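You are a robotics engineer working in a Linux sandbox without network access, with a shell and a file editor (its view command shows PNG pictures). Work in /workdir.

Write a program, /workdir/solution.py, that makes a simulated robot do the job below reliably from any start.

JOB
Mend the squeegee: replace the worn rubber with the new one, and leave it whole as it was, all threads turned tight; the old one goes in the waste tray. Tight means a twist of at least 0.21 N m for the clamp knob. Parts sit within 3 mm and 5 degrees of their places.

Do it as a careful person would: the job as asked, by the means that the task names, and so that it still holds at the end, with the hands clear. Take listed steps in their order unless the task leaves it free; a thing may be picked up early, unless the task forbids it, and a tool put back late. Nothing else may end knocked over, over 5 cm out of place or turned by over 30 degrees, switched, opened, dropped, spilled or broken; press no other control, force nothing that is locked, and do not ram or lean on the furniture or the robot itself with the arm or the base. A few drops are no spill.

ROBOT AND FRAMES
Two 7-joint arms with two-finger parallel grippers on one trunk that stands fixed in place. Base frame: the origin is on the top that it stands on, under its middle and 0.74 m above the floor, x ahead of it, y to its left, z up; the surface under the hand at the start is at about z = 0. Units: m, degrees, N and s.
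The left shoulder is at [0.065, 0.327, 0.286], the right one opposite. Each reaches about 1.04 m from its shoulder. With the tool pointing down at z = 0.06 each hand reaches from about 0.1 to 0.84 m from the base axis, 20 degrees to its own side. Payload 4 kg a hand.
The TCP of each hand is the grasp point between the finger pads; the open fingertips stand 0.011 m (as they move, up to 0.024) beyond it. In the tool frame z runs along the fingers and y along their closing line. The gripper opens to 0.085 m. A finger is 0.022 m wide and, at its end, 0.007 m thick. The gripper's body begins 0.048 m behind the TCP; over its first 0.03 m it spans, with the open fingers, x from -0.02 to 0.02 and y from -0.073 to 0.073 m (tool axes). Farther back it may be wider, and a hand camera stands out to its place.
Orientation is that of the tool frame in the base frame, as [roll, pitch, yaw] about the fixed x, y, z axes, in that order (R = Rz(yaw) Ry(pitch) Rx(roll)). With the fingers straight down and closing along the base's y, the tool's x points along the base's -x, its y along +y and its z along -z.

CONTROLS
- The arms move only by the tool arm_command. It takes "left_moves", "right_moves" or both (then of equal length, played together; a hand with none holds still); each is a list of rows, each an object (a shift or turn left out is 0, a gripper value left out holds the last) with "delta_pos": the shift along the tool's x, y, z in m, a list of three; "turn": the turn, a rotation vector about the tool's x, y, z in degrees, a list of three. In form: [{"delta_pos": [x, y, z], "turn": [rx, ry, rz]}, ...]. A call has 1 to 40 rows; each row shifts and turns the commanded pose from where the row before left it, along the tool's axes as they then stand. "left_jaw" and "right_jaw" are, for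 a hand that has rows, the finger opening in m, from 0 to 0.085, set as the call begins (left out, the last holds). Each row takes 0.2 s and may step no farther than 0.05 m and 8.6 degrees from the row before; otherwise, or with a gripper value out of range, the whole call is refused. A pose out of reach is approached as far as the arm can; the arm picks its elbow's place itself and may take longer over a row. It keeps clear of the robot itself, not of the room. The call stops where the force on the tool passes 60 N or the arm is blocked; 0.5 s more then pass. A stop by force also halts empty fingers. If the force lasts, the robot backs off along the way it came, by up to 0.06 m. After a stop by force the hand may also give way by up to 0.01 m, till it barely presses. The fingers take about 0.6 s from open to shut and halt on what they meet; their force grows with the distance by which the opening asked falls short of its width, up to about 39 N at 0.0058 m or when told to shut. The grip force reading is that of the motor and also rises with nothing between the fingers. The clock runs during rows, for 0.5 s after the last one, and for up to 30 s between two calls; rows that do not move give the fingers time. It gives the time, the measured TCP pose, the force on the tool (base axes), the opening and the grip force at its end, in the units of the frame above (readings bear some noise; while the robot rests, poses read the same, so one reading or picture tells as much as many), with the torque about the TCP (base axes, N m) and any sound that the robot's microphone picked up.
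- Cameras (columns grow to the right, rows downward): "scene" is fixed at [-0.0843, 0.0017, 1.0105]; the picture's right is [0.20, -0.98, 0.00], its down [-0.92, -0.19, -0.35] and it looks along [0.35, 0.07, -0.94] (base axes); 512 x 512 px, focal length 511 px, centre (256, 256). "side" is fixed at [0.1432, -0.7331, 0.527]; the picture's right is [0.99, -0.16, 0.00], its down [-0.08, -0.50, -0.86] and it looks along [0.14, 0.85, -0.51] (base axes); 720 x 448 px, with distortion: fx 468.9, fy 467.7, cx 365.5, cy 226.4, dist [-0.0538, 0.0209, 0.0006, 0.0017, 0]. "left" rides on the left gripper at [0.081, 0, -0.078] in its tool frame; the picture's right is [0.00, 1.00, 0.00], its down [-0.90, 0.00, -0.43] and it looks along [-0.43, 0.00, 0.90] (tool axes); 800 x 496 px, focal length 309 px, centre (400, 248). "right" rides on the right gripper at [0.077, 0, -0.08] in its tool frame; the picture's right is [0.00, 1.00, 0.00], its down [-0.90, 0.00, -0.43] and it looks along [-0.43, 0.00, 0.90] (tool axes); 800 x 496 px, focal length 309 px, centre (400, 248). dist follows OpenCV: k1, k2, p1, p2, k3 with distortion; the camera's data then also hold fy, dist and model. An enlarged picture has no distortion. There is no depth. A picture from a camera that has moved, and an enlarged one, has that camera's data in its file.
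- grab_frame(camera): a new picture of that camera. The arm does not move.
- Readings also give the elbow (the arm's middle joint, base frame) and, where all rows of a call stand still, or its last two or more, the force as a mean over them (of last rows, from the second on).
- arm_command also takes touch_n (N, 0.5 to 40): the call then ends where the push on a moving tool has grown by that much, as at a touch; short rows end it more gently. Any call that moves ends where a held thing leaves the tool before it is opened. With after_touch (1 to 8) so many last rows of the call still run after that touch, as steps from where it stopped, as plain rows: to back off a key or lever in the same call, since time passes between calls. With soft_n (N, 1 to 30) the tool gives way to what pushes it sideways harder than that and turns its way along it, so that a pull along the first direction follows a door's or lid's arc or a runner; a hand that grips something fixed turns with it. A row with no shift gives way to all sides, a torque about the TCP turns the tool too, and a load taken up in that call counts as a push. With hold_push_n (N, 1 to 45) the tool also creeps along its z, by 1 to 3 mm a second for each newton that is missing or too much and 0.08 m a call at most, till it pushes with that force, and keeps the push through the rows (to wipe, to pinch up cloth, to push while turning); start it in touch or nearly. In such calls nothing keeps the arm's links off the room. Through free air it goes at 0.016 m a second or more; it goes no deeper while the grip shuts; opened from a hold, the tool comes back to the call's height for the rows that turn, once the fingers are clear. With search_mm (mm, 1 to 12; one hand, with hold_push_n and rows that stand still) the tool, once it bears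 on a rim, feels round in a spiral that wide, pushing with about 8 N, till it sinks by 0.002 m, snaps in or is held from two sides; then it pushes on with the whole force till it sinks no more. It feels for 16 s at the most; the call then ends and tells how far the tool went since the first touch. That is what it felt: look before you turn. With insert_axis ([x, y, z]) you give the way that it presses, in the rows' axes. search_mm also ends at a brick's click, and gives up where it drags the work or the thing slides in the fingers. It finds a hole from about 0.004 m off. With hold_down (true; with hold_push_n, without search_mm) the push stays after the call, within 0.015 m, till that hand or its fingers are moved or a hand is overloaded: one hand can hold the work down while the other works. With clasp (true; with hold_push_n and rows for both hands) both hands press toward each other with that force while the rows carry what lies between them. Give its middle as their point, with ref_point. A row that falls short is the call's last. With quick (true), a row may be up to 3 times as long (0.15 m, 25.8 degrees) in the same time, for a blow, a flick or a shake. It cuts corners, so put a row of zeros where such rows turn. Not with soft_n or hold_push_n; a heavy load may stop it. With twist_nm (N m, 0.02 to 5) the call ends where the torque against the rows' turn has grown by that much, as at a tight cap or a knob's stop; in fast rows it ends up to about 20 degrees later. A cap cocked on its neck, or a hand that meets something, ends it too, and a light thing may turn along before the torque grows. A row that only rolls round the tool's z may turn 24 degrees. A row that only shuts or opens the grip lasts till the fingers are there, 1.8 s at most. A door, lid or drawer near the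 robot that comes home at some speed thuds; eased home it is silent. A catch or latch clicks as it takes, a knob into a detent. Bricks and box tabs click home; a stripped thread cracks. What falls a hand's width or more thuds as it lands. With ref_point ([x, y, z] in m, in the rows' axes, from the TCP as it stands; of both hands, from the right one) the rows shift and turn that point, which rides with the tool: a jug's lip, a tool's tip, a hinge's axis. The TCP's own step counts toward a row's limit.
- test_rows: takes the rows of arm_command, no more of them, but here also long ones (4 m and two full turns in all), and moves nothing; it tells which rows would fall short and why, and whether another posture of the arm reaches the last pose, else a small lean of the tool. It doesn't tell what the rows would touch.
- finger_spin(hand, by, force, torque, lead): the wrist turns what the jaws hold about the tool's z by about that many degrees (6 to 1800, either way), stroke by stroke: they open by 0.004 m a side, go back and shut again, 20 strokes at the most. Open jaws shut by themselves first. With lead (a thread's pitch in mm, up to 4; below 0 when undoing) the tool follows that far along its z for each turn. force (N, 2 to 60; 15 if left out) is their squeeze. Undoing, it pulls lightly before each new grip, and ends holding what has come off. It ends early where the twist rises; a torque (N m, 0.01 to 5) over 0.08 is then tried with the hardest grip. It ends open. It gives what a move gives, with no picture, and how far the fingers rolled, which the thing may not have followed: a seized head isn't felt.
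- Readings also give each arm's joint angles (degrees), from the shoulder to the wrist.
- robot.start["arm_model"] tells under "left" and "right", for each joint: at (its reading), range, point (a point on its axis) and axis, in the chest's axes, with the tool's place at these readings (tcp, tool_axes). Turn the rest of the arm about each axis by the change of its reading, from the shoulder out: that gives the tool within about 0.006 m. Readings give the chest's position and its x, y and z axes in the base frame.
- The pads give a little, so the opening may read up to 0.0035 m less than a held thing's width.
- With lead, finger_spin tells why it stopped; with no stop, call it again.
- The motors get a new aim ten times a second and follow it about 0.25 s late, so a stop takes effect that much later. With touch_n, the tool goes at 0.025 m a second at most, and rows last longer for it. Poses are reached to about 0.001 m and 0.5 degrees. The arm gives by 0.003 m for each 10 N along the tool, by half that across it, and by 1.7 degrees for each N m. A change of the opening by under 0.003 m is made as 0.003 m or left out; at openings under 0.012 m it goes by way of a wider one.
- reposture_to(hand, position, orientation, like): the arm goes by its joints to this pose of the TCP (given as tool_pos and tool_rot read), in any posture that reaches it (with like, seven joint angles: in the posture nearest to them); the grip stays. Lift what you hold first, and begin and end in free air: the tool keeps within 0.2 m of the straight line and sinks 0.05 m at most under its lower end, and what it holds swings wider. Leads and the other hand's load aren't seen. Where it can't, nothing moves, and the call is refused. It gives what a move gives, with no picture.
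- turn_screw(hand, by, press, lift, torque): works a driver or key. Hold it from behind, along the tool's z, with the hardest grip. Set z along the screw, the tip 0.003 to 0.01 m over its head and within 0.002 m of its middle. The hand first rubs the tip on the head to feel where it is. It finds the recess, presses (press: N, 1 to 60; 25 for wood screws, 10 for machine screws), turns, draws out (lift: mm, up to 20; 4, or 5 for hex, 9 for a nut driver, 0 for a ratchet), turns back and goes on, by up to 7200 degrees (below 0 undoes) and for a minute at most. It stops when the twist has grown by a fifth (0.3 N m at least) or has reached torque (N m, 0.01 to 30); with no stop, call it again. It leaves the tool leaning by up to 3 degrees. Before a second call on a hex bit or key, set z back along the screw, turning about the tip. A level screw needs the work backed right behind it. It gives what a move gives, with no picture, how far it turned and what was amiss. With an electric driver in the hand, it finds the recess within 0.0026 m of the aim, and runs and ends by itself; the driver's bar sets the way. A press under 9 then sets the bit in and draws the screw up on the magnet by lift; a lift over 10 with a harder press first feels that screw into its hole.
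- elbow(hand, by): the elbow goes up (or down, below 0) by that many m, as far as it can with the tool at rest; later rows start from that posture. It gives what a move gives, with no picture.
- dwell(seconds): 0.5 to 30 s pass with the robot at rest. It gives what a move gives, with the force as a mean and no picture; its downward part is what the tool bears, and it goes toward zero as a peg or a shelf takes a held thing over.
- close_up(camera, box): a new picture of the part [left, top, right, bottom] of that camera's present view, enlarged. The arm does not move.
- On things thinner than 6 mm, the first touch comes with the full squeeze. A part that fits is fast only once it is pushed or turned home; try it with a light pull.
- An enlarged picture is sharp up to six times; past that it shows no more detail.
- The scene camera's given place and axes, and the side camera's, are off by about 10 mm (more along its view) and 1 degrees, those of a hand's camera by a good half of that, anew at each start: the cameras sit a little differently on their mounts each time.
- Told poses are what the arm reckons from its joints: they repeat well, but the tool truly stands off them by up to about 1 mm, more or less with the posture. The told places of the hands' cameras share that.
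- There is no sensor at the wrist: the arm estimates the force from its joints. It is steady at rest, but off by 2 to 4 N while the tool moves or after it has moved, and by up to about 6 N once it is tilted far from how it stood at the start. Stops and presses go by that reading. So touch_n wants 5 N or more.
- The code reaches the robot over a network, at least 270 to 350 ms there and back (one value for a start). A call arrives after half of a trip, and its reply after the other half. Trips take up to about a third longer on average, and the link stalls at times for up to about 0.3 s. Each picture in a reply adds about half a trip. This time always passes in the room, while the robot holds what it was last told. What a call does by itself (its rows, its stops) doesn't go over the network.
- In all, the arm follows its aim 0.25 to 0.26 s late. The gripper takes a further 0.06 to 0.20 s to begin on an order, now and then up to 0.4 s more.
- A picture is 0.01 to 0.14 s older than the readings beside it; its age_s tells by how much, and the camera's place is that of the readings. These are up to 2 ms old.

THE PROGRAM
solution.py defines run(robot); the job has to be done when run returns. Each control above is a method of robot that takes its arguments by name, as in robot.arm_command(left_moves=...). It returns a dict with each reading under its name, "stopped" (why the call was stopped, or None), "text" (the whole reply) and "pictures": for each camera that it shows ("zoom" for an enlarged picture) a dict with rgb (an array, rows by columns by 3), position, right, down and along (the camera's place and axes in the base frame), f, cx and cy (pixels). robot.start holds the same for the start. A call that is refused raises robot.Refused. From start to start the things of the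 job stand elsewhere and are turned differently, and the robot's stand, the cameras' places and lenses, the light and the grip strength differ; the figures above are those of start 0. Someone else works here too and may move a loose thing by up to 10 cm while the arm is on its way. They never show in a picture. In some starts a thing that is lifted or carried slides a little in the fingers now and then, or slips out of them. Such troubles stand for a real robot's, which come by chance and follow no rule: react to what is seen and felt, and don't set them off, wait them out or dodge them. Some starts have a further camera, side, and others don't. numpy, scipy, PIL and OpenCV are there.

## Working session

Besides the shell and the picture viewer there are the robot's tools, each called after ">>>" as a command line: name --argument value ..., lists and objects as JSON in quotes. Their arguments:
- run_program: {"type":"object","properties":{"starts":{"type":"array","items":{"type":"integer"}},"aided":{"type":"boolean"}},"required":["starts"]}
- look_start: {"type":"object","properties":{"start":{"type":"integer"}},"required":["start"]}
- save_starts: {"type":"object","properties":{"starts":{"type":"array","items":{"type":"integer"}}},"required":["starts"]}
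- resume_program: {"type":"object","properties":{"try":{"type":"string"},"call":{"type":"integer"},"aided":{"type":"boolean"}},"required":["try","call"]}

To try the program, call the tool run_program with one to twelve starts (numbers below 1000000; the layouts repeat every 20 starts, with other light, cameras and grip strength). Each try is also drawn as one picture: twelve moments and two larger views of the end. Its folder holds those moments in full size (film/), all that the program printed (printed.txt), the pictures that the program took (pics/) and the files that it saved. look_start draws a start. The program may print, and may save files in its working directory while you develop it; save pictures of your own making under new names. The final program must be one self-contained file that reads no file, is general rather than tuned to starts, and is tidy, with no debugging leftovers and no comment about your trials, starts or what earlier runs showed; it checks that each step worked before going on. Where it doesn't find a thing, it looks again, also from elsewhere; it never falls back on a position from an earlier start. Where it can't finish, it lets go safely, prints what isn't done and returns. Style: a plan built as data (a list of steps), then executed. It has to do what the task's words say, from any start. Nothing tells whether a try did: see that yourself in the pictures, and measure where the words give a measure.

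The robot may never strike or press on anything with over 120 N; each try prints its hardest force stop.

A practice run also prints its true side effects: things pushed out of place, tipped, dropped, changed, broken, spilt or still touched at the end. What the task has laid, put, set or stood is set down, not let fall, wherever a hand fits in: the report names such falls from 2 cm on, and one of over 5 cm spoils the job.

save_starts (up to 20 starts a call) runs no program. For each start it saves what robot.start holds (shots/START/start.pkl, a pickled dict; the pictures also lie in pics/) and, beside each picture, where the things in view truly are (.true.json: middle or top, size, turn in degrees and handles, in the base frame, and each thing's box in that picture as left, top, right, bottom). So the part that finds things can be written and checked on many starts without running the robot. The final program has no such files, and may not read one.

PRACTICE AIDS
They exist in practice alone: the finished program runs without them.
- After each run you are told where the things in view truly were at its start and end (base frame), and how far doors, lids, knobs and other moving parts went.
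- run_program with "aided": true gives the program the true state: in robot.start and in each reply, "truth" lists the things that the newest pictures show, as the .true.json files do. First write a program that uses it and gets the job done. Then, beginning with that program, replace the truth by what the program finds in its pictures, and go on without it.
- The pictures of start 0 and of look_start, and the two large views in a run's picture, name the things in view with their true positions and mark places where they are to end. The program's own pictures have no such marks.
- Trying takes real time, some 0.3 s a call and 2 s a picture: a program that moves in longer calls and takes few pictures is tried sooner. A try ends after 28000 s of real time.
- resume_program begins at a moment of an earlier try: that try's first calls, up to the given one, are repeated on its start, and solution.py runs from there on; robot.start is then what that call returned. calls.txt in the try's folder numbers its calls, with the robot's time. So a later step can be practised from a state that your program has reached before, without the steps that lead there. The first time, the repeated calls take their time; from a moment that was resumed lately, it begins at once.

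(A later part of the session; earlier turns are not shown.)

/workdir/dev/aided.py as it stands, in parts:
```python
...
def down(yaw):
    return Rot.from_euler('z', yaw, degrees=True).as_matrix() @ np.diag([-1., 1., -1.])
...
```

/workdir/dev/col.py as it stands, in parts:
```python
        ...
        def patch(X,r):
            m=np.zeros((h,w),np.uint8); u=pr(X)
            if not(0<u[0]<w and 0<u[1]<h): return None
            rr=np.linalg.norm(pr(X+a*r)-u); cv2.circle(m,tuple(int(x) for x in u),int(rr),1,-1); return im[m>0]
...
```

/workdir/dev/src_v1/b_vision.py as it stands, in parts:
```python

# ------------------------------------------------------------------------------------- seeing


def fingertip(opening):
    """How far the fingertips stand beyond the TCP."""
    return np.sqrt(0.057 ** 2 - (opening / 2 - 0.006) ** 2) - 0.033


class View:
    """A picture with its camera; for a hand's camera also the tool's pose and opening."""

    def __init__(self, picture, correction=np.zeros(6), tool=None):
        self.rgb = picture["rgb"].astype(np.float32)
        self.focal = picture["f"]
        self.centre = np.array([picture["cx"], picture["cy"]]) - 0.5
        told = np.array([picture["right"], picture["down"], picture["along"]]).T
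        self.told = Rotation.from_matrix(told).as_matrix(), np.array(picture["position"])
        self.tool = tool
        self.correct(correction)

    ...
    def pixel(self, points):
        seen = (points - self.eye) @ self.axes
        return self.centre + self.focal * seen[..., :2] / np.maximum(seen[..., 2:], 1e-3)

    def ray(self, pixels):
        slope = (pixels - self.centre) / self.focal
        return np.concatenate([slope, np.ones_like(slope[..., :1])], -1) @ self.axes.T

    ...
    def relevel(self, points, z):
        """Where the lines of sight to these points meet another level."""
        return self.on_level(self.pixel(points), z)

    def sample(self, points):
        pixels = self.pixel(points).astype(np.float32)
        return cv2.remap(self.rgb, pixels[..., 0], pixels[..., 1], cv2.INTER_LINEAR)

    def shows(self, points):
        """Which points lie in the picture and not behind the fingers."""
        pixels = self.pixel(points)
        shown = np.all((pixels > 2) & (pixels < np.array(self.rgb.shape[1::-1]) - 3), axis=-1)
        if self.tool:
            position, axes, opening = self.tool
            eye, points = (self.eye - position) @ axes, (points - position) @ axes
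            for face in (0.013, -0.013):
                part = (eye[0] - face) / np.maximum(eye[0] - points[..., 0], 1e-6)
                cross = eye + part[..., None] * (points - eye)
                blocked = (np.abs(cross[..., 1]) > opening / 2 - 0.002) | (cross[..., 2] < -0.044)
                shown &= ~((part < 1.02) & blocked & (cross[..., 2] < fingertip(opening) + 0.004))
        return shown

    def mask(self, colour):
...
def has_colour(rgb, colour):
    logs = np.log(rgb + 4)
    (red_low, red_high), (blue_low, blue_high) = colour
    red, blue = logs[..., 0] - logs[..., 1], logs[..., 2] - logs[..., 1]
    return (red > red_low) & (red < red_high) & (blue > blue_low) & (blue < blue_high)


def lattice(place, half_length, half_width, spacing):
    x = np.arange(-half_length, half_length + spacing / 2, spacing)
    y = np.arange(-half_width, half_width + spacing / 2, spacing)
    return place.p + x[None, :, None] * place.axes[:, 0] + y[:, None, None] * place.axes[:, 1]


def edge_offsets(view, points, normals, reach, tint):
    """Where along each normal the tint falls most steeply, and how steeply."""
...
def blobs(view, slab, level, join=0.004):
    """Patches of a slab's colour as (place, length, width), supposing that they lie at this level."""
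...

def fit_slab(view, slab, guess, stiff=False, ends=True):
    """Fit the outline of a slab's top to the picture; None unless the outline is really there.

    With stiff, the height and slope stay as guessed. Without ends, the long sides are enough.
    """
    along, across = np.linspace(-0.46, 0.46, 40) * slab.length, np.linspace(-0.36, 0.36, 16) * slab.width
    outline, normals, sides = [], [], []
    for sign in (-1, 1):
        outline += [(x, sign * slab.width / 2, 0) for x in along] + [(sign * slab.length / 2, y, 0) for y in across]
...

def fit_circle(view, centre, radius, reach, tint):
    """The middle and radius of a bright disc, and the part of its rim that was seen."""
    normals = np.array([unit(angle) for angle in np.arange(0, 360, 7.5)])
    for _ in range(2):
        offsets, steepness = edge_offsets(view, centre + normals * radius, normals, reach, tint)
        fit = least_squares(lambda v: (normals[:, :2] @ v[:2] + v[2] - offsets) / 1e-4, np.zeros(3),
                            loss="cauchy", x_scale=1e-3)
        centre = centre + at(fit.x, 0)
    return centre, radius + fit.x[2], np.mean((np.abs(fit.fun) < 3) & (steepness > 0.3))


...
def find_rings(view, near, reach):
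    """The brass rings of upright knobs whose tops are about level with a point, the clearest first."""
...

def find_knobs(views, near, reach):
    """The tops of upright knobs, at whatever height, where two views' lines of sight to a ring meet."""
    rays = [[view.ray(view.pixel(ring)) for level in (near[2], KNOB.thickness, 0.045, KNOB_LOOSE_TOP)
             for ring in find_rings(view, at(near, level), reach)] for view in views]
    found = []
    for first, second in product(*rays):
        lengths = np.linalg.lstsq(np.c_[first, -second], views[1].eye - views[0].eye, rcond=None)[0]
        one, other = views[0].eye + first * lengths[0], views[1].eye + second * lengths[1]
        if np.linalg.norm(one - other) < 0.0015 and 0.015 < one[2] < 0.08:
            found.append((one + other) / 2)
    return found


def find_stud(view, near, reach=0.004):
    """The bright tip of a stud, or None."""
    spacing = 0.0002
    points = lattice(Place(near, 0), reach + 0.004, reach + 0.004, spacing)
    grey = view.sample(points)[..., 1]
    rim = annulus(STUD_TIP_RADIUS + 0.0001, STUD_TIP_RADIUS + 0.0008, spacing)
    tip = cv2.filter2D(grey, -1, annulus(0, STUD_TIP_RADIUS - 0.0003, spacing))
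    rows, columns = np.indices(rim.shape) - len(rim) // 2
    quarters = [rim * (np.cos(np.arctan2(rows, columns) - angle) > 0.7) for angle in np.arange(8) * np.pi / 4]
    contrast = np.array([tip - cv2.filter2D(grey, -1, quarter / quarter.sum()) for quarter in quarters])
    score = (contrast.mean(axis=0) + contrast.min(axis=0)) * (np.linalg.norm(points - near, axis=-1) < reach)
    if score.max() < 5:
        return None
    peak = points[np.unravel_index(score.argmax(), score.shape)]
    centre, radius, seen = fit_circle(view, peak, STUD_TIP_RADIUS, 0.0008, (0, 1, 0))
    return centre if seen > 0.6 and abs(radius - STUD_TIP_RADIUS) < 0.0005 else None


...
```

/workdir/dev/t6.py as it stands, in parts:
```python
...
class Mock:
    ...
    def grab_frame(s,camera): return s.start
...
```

```bash
cd /workdir; cat > src/a_parts.py <<'E'
"""Mend the squeegee: take it apart, swap the rubber and clamp it together again.

Lengths are in metres and angles in degrees, in the robot's base frame. The squeegee's own
frame has x along it and y from the rubber towards the holder's back wall.
"""
from collections import namedtuple
from itertools import product

import cv2
import numpy as np
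from scipy.ndimage import gaussian_filter1d
from scipy.optimize import least_squares
from scipy.spatial import ConvexHull
from scipy.spatial.transform import Rotation

# ------------------------------------------------------------------------------------ the things

# A flat, oblong thing. Its colour is a range of log(red / green) and of log(blue / green), its
# tint is the mix of channels in which it stands out, and its fray is the width of a ragged edge.
Slab = namedtuple("Slab", "name length width thickness colour tint fray", defaults=(None, None, 0.0))

NEW_RUBBER = Slab("new rubber", 0.2, 0.05, 0.01, ((-9, -0.42), (-9, -0.2)), (-0.5, 1, -0.5))
WORN_RUBBER = Slab("worn rubber", 0.2, 0.05, 0.01, ((-0.42, 0.03), (-9, -0.33)), (-0.5, 1, -0.5), 0.006)
BAR = Slab("clamp bar", 0.2, 0.057, 0.005, ((0.85, 9), (-9, 0.03)), (1, -1, 0))
TRAY = Slab("waste tray", 0.26, 0.13, 0.03, ((0.65, 9), (-0.1, 9)), (1, -1, 0))
FIXTURE = Slab("fixture", 0.3, 0.115, 0.02, ((-9, -0.06), (0.16, 9)))
KNOB = Slab("knob", 0.032, 0.032, 0.021)
REST = Slab("rest", 0.17, 0.07, 0.014)
BLOCK = Slab("block on the bar", 0.045, 0.016, 0.016)
BRASS = (0.03, 0.6), (-9, -0.58)

# How a part is gripped: its width there, the opening on the way in, how far the fingertips go
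# below its top and how far off its middle they take it.
Grip = namedtuple("Grip", "width opening depth aside")

KNOB_GRIP = Grip(0.031, 0.046, 0.0125, 0.0)
BAR_GRIP = Grip(0.014, 0.04, -0.002, 0.008)
RUBBER_GRIP = Grip(0.048, 0.066, 0.009, 0.008)

STUD_X, STUD_Y, STUD_TOP, STUD_TIP_RADIUS = 0.066, 0.008, 0.049, 0.00205
FIXTURE_Y = -0.011
SLOT_Y, SLOT_TOP = -0.0303, 0.03
BAR_Y, BAR_TOP = -0.006, 0.0345
KNOB_TOP, KNOB_LOOSE_TOP, KNOB_HEAD, RING_RADIUS = 0.055, 0.0615, 0.012, 0.00445
THREAD_PITCH, THREAD_ANGLE, TIGHT_NM = 0.001, 2160, 0.21
TRAY_FLOOR = 0.004

# The fixture with the bare holder as boxes: x, y, top, length and width.
FIXTURE_BOXES = ((0, FIXTURE_Y, 0.031, FIXTURE.length, FIXTURE.width), (0, FIXTURE_Y, 0.01, 0.35, 0.03),
                 (0, 0.03, 0.04, 0.2, 0.01), (-STUD_X, STUD_Y, STUD_TOP, 0.004, 0.004),
                 (STUD_X, STUD_Y, STUD_TOP, 0.004, 0.004))

UP = np.array([0.0, 0.0, 1.0])


class Trouble(Exception):
    """A step did not work."""


def unit(angle):
    return np.array([np.cos(np.radians(angle)), np.sin(np.radians(angle)), 0.0])


def heading(vector):
    return np.degrees(np.arctan2(vector[1], vector[0]))


def wrap(angle, period=360):
    return (angle + period / 2) % period - period / 2


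def at(point, z):
    return np.array([point[0], point[1], z])


def apart(a, b):
    """The level distance between two points."""
    return np.hypot(a[0] - b[0], a[1] - b[1])


class Place(namedtuple("Place", "p yaw pitch roll", defaults=(0.0, 0.0))):
    """A point, a heading and the slopes along and across that heading.

    For a thing, the point is the middle of its top and x runs along it. For a tool, the point is
    the TCP, x is the way its camera looks and z runs up the fingers. The yaw is not wrapped, so
    it also tells how far the wrist is wound.
    """

    @classmethod
    def of(cls, p, axes, near_yaw):
        yaw, roll, pitch = Rotation.from_matrix(axes).as_euler("ZXY", degrees=True)
        return cls(p, near_yaw + wrap(yaw - near_yaw), pitch, roll)

    @property
    def axes(self):
        return Rotation.from_euler("ZXY", [self.yaw, self.roll, self.pitch], degrees=True).as_matrix()

    @property
    def slope(self):
        return np.degrees(np.arccos(min(self.axes[2, 2], 1)))

    def point(self, x, y, z=0.0):
        return self.p + self.axes @ [x, y, z]

    def points(self, local):
        return self.p + local @ self.axes.T

    def local(self, points):
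        return (points - self.p) @ self.axes

    def carrying(self, inner):
        """The place of something that is given in this frame."""
        return Place.of(self.point(*inner.p), self.axes @ inner.axes, self.yaw + inner.yaw)

    def inverse(self):
        return Place.of(-self.p @ self.axes, self.axes.T, -self.yaw)

    def headed(self, yaw):
        """The same oblong, described from the end whose heading is nearest to this one."""
        halves = round((yaw - self.yaw) / 180)
        sign = -1 if halves % 2 else 1
        return Place(self.p, self.yaw + 180 * halves, sign * self.pitch, sign * self.roll)

    def shifted(self, shift):
        return self._replace(p=self.p + shift)

    def backed(self, distance):
        return self._replace(p=self.point(0, 0, distance))

    def turned(self, angle):
        return self._replace(yaw=self.yaw + angle)

    def raised(self, z):
        return self._replace(p=at(self.p, max(self.p[2], z)))

    def angle_to(self, other):
        return np.linalg.norm(np.subtract(self[1:], other[1:]))

    def near(self, other, distance, angle):
        return np.linalg.norm(self.p - other.p) < distance and self.angle_to(other) < angle

    def way_to(self, other, step, turn):
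        """Places on the straight way to another, no farther apart than a step and a turn."""
        count = int(max(np.linalg.norm(other.p - self.p) / step, self.angle_to(other) / turn)) + 1
        return [Place(*[old + (new - old) * index / count for old, new in zip(self, other)])
                for index in range(1, count + 1)]


class Box(namedtuple("Box", "place length width")):
    """An oblong block that reaches from the bench up to its place."""

    @property
    def corners(self):
        return self.place.points(np.array(list(product((-0.5, 0.5), (-0.5, 0.5), (0,)))) * [self.length, self.width, 0])

    def gap(self, points):
        """How far points lie beside it."""
        beyond = np.abs(self.place.local(points)[..., :2]) - [self.length / 2, self.width / 2]
        return np.linalg.norm(np.maximum(beyond, 0), axis=-1)


def headroom(points, boxes, margin):
    """How high points are over the bench and over the boxes that come within a margin of them."""
    return points[..., 2] - np.max([(box.gap(points) < margin) * box.place.p[2] for box in boxes], axis=0)
E
python3 - <<'E'
import re
s=open('/workdir/src/b_vision.py').read()
s=s.replace('''# ------------------------------------------------------------------------------------- seeing

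''','''# ---------------------------------------------------------------------------------------- seeing

# How freely a fit may depart from its guess in x, y, z, yaw, pitch and roll.
LEVEL = np.array([1, 1, 2e-6, 1e3, 2e-3, 2e-3])
HELD = np.array([1, 1, 0.02, 1e3, 10, 2e-3])
FREE = np.array([1, 1, 0.02, 1e3, 10, 10])

''')
a=s.index('        if self.tool:\n            position, axes'); b=s.index('        return shown\n')
s=s[:a]+'''        if self.tool:
            pose, opening = self.tool
            eye, points = pose.local(self.eye), pose.local(points)
            for face in (-0.013, 0.013):
                share = (face - eye[0]) / np.maximum(points[..., 0] - eye[0], 1e-6)
                _, y, z = np.moveaxis(eye + share[..., None] * (points - eye), -1, 0)
                solid = ((np.abs(y) > opening / 2 - 0.002) | (z > 0.044)) & (np.abs(y) < 0.08)
                shown &= ~((share < 1.02) & solid & (z > -fingertip(opening) - 0.004))
'''+s[b:]
s=s.replace("def __init__(self, picture, correction=np.zeros(6), tool=None):","def __init__(self, picture, correction=np.zeros(6)):").replace("self.tool = tool\n","self.tool = None\n")
s=s.replace('''    return place.p + x[None, :, None] * place.axes[:, 0] + y[:, None, None] * place.axes[:, 1]
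''','''    return place.points(np.stack(np.broadcast_arrays(x[None, :], y[:, None], 0.0), axis=-1))
''')
a=s.index('def fit_slab('); b=s.index('def fit_circle(')
s=s[:a]+'''def slab_outline(slab):
    """Points round a slab's top, their normals and their sides: front, one end, back, other end."""
    along, across = np.linspace(-0.46, 0.46, 40) * slab.length, np.linspace(-0.36, 0.36, 16) * slab.width
    outline, normals, sides = [], [], []
    for sign, y in ((-1, slab.fray - slab.width / 2), (1, slab.width / 2)):
        outline += [(x, y, 0) for x in along] + [(sign * slab.length / 2, y, 0) for y in across]
        normals += [(0, sign, 0)] * len(along) + [(sign, 0, 0)] * len(across)
        sides += [1 + sign] * len(along) + [2 + sign] * len(across)
    return np.array(outline), np.array(normals, float), np.array(sides)


def fit_slab(view, slab, guess, leeway, ends=True):
    """Fit the outline of a slab's top to the picture; None unless the outline is really there."""
    outline, normals, sides = slab_outline(slab)
    weights = np.where((sides == 0) & (slab.fray > 0), 0.2, 1.0)
    start, place = np.hstack(guess), guess

    for reach in (0.012, 0.005, 0.002):
        points, outward = place.points(outline), normals @ place.axes.T
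        offsets, steepness = edge_offsets(view, points, outward, reach, slab.tint)
        shown = view.shows(points)
        used = shown & (steepness > 0.3)
        if used.sum() < 25:
            return None
        rays = view.ray(view.pixel(points + outward * offsets[:, None]))[used]

        def misses(values):
            trial = Place(values[:3], *values[3:])
            eye, ways = trial.local(view.eye), rays @ trial.axes
            return ((eye - ways * (eye[2] / ways[:, 2:]) - outline[used]) * normals[used]).sum(axis=1) * weights[used]

        fit = least_squares(lambda values: np.r_[misses(values), (values - start) / leeway * 2e-4] * 8 / reach,
                            np.hstack(place), loss="cauchy", x_scale=[1e-3] * 3 + [0.5] * 3, max_nfev=40)
        place = Place(fit.x[:3], *fit.x[3:])

    good = np.abs(misses(fit.x)) < max(0.0006, 0.7 * np.linalg.norm(place.p - view.eye) / view.focal)
    counts = np.bincount(sides[used][good], minlength=4)
    whole = min(counts[0], counts[2]) >= 8 and (max(counts[1], counts[3]) >= 7 or not ends)
    return place if whole and good.sum() > 0.62 * shown.sum() else None


def rough_slabs(view, slab, level):
    """Patches of about a slab's size, of which a part may be hidden."""
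    return [place for place, length, width in blobs(view, slab, level)
            if 0.55 < length / slab.length < 1.35 and 0.6 < width / slab.width < 1.45]


def find_slab(view, slab, last):
    """A slab near where it last was, however it lies now; or None."""
    guesses, level = [last], last.p[2]
    for rough, length, _ in sorted(blobs(view, slab, level), key=lambda blob: apart(blob[0].p, last.p)):
        rough, height = rough.headed(last.yaw), view.eye[2] - (view.eye[2] - level) * slab.length / length
        if -0.01 < height < 0.09:
            guesses.append(Place(view.relevel(rough.p, height), rough.yaw))
        guesses += [Place(rough.point(end * (slab.length - length) / 2, 0), rough.yaw) for end in (-1, 1)]
    for roll, guess in product((0,) if slab is TRAY else (0, -30, 30), guesses):
        place = fit_slab(view, slab, guess._replace(roll=guess.roll + roll), LEVEL if slab is TRAY else FREE)
        if place and -0.005 < place.p[2] < 0.08 and place.slope < 50 and apart(place.p, last.p) < 0.15:
            return place
    return None


def bar_heading(view, bar):
    """The bar's place, headed so that its holes lie on the side of its y."""
    dips = []
    for side in (1, -1):
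        spots = np.array([[bar.point(end * x, side * (STUD_Y - BAR_Y)) for x in (STUD_X, 0.085)] for end in (-1, 1)])
        redness = view.sample(spots) @ np.array(BAR.tint, float)
        dips.append(((1 - redness[:, 0] / np.maximum(redness[:, 1], 1)) * view.shows(spots).all(axis=1)).max())
    return bar if dips[0] > dips[1] else bar.headed(bar.yaw + 180)


'''+s[b:]
a=s.index('def find_knobs('); b=s.index('def find_stud(')
s=s[:a]+'''def patches(mask, size):
    """The convex patches of a mask that are wider than a size, as (middle, area), in cells."""
    mask = cv2.morphologyEx(mask.astype(np.uint8), cv2.MORPH_OPEN, np.ones((size, size), np.uint8))
    contours = cv2.findContours(mask, cv2.RETR_EXTERNAL, cv2.CHAIN_APPROX_NONE)[0]
    moments = [cv2.moments(cv2.convexHull(contour)) for contour in contours]
    return [(np.array([each["m10"], each["m01"]]) / each["m00"], each["m00"]) for each in moments if each["m00"]]


def find_hubs(view, near, reach):
    """Knobs that show their brass hub, as the middles of head and hub, about level with a point."""
    spacing, half = 0.0005, reach + 0.03
    points = lattice(Place(near, 0), half, half, spacing)
    rgb, shown = cv2.GaussianBlur(view.sample(points), (0, 0), 1.0), view.shows(points)
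    brass = has_colour(rgb, BRASS) & shown
    found = []
    for hub, hub_area in patches(brass, 5):
        if not 25e-6 < hub_area * spacing ** 2 < 400e-6:
            continue
        distance = np.linalg.norm(points - points[0, 0] - at(hub * spacing, 0), axis=-1)
        dark = rgb.max(axis=-1) < 0.5 * np.median(rgb[..., 0][brass & (distance < 0.008)])
        dark &= has_colour(rgb, ((-0.3, 0.3), (-0.4, 0.25))) & shown & (distance < 0.032)
        head, head_area = max(patches(dark, 7), key=lambda patch: patch[1], default=(None, 0))
        if 250e-6 < head_area * spacing ** 2 < 1600e-6:
            found.append([points[0, 0] + at(middle * spacing, 0) for middle in (head, hub)])
    return found


def crossing(views, points):
    """Where the lines of sight of two views to their points meet, and by how much they miss."""
    first, second = [point - view.eye for view, point in zip(views, points)]
    lengths = np.linalg.lstsq(np.c_[first, -second], views[1].eye - views[0].eye, rcond=None)[0]
    one, other = views[0].eye + first * lengths[0], views[1].eye + second * lengths[1]
    return (one + other) / 2, np.linalg.norm(one - other)


def find_knobs(views, near, reach):
    """The knobs near a point that two views agree on: upright, on their side or upside down."""
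    found = []
    for pair in product(*[find_hubs(view, near, reach) for view in views]):
        (head, miss), (hub, _) = [crossing(views, points) for points in zip(*pair)]
        if miss < 0.004 and -0.002 < head[2] < 0.08 and np.linalg.norm(hub - head) < 0.022:
            offset = np.mean([view.relevel(seen[1], head[2]) - view.relevel(seen[0], head[2])
                              for view, seen in zip(views, pair)], axis=0)
            found.append(Place(head, heading(-offset), 180 if hub[2] - head[2] > 0.007 else 90).backed(KNOB_HEAD / 2))
    levels = (near[2], KNOB.thickness, 0.045, KNOB_LOOSE_TOP)
    for rings in product(*[[ring for z in levels for ring in find_rings(view, at(near, z), reach)] for view in views]):
        top, miss = crossing(views, rings)
        if miss < 0.0015 and 0.015 < top[2] < 0.08 and all(apart(top, other.p) > 0.015 for other in found):
            found.append(Place(top, 0.0))
    return found


'''+s[b:]
open('/workdir/src/b_vision.py','w').write(s)
E
cat > src/c_motion.py <<'E'


# ---------------------------------------------------------------------------------------- moving

SHOULDER, WRIST_LENGTH = np.array([0.065, 0.327, 0.286]), 0.3095
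PERCH_RADIUS, PERCH_Z, TRAVEL_Z = 0.33, 0.36, 0.11
STROKE = 120
STILL = {"delta_pos": [0.0, 0.0, 0.0]}
FLIP = np.diag([-1.0, 1.0, -1.0])  # between the robot's tool axes and those of a Place

# Outer points of the hand's camera, the gripper's body and the wrist.
GRIPPER = np.array([(x, side * y, z) for side in (-1, 1) for x, y, z in (
    (-0.1, 0.025, 0.06), (-0.02, 0.073, 0.048), (0.02, 0.073, 0.048), (0.038, 0.02, 0.085), (0.045, 0.03, 0.2))])


class Hand:
    """One arm with its gripper and camera. Every move starts from the measured pose."""

    def __init__(self, robot, name):
        self.robot, self.name = robot, name
        self.side = 1 if name == "left" else -1
        self.shoulder = SHOULDER * [1, self.side, 1]
        self.pose = Place(None, 0.0)
        self.correction = np.zeros(6)
        self.perched = False
        self.idle_twists = []
        self.read(robot.start)
        view = View(robot.start["pictures"][name])
        self.lens = view.focal, np.array(view.rgb.shape[1::-1])
        self.mount = self.pose.local(view.eye), self.pose.axes.T @ view.axes

    def read(self, reply):
        """Note the readings of a reply; returns why its call was stopped, if it was."""
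        axes = Rotation.from_euler("xyz", reply[f"{self.name}_tool_rot"], degrees=True).as_matrix()
        self.pose = Place.of(np.array(reply[f"{self.name}_tool_pos"]), axes @ FLIP, self.pose.yaw)
        self.opening = reply[f"{self.name}_grip_width"]
        self.twist = reply[f"{self.name}_ft_torque"][2]
        return reply.get("stopped")

    def look(self, around=None, margin=0.03):
        """A view from this hand's camera, enlarged round some points if they are given."""
        if around is None:
            picture = self.robot.grab_frame(camera=self.name)["pictures"][self.name]
        else:
            picture = self.robot.close_up(camera=self.name, box=self.box(around, margin))["pictures"]["zoom"]
        view = View(picture, self.correction)
        axes = view.told[0] @ self.mount[1].T
        self.pose = Place.of(view.told[1] - axes @ self.mount[0], axes, self.pose.yaw)
        view.tool = self.pose, self.opening
        return view

    def box(self, points, margin):
        """The part of the picture that holds these points and a margin round them."""
        focal, size = self.lens
        seen = (self.pose.local(np.atleast_2d(points)) - self.mount[0]) @ self.mount[1]
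        seen = Rotation.from_rotvec(-self.correction[:3]).apply(seen - self.correction[3:])
        depth = np.maximum(seen[:, 2:], 0.05)
        pixels = np.clip(size / 2 + focal * seen[:, :2] / depth, 42, size - 42)
        border = np.maximum(focal * margin / depth, 42)
        corners = np.r_[np.maximum((pixels - border).min(axis=0), 0), np.minimum((pixels + border).max(axis=0), size)]
        return [int(value) for value in corners]

    def bearing(self, point):
        return heading(point - self.shoulder)

    def strain(self, pose):
        """How awkward a pose is for this arm; infinite where it is surely out of reach."""
        wrist = pose.point(0, 0, WRIST_LENGTH)
        stretch = np.linalg.norm(wrist - self.shoulder)
        wind = self.side * (pose.yaw - self.bearing(wrist)) - 180
        if not (0.245 < stretch < 0.73 and -190 < wind < 160):
            return np.inf
        return (max(0.3 - stretch, stretch - 0.68, 0) / 0.02) ** 2 + (max(-135 - wind, wind - 80, 0) / 25) ** 2

    def perch(self, bearing):
        """A pose high over everything, on a circle round the shoulder."""
        return Place(at(self.shoulder + PERCH_RADIUS * unit(bearing), PERCH_Z), bearing + self.side * 120)

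    def arc(self, first, last):
        return [self.perch(bearing) for bearing in np.linspace(first, last, int(abs(last - first) / 40) + 2)]

    def route(self, start, goal, perched):
        """The poses on the way to a goal: up, across and down."""
        if perched:
            return self.arc(self.bearing(start.p), self.bearing(goal.p)) + [goal.raised(TRAVEL_Z), goal]
        if goal._replace(p=at(goal.p, start.p[2])).near(start, 0.008, 8):
            return [goal]
        return [start.raised(TRAVEL_Z), goal.raised(TRAVEL_Z), goal]

    def rows(self, poses, step, turn=7.5):
        way = [self.pose]
        for pose in poses:
            way += way[-1].way_to(pose, step, turn)
        return [{"delta_pos": (FLIP @ old.local(new.p)).tolist(),
                 "turn": (FLIP @ Rotation.from_matrix(old.axes.T @ new.axes).as_rotvec(degrees=True)).tolist()}
                for old, new in zip(way, way[1:])]

    def can_reach(self, goals):
        """Whether the arm can visit these poses one after the other."""
        poses = [self.pose]
        for goal in goals:
            poses += self.route(poses[-1], goal, self.perched and len(poses) == 1)
        poses = [pose for last, pose in zip(poses, poses[1:]) if not pose.near(last, 0.002, 1)]
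        try:
            reply = self.robot.test_rows(**{f"{self.name}_moves": self.rows(poses, 1.0, 90) or [STILL]})
        except self.robot.Refused:
            return False
        return "fall short" not in reply["text"]

    def play(self, rows, jaw=None, **options):
        """Run rows; returns why they were stopped, if they were."""
        options[f"{self.name}_moves"] = rows
        if jaw is not None:
            options[f"{self.name}_jaw"] = jaw
        return self.read(self.robot.arm_command(**options))

    def play_through(self, rows, jaw=None):
        """Run rows that nothing should stop, in calls that turn by less than half a turn."""
        for first in range(0, len(rows), 22):
            stopped = self.play(rows[first:first + 22], None if first else jaw)
            if stopped:
                raise Trouble(stopped)

    def move(self, *poses, step=0.04, rests=1, jaw=None):
        self.play_through(self.rows(poses, step) + [STILL] * rests, jaw)
        if not self.pose.near(poses[-1], 0.015, 5):
            raise Trouble(f"the {self.name} hand fell short of its goal")

    def settle(self, pose):
        """Move to a pose as exactly as the arm can."""
        for _ in range(2):
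            if not self.pose.near(pose, 0.0005, 0.4):
                self.move(pose, step=0.02, rests=3)

    def travel(self, goal, jaw=None):
        poses, self.perched = self.route(self.pose, goal, self.perched), False
        for pose in poses:
            if not self.pose.near(pose, 0.004, 1):
                self.move(pose)
        if jaw is not None and abs(self.opening - jaw) > 0.003:
            self.set_jaw(jaw)

    def retire(self, bearing):
        """Go up and out of the way."""
        poses = [] if self.perched else [self.pose.raised(TRAVEL_Z)]
        for pose in poses + self.arc(self.bearing(self.pose.p), bearing):
            if not self.pose.near(pose, 0.01, 3):
                self.move(pose, step=0.045)
        self.perched = True

    def lower(self, pose, force, step):
        """Go down to a pose till something bears; returns the distance that is left."""
        left = np.linalg.norm(self.pose.p - pose.p)
        for _ in range(4):
            stopped = self.play(self.rows([pose], step)[:40], touch_n=force)
            before, left = left, np.linalg.norm(self.pose.p - pose.p)
            if stopped and "left the tool" in stopped:
                raise Trouble(stopped)
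            if left < 0.006 or before - left < 0.001:
                break
        return left

    def set_jaw(self, opening):
        self.play([STILL], opening)

    def roll(self, angle, jaw=None, rise=0.0):
        """Turn about the tool's axis; a positive angle undoes a thread."""
        count = int(abs(angle) / 24.001) + 1
        rows = [{"delta_pos": [0.0, 0.0, -rise / count], "turn": [0.0, 0.0, -angle / count]}] * count
        self.play_through([STILL] * (jaw is not None) + rows, jaw)

    def stroke(self, angle):
        """Shut on a knob, turn it along its thread, open and go back; returns the twist that was felt."""
        self.roll(angle, 0.0, THREAD_PITCH * angle / 360)
        twist, width = self.twist, self.opening
        self.roll(-angle, KNOB_GRIP.opening - 0.004)
        if abs(width - KNOB_GRIP.width) > 0.005:
            raise Trouble("the fingers missed the knob")
        return twist
E
```

```text
(no output)
```

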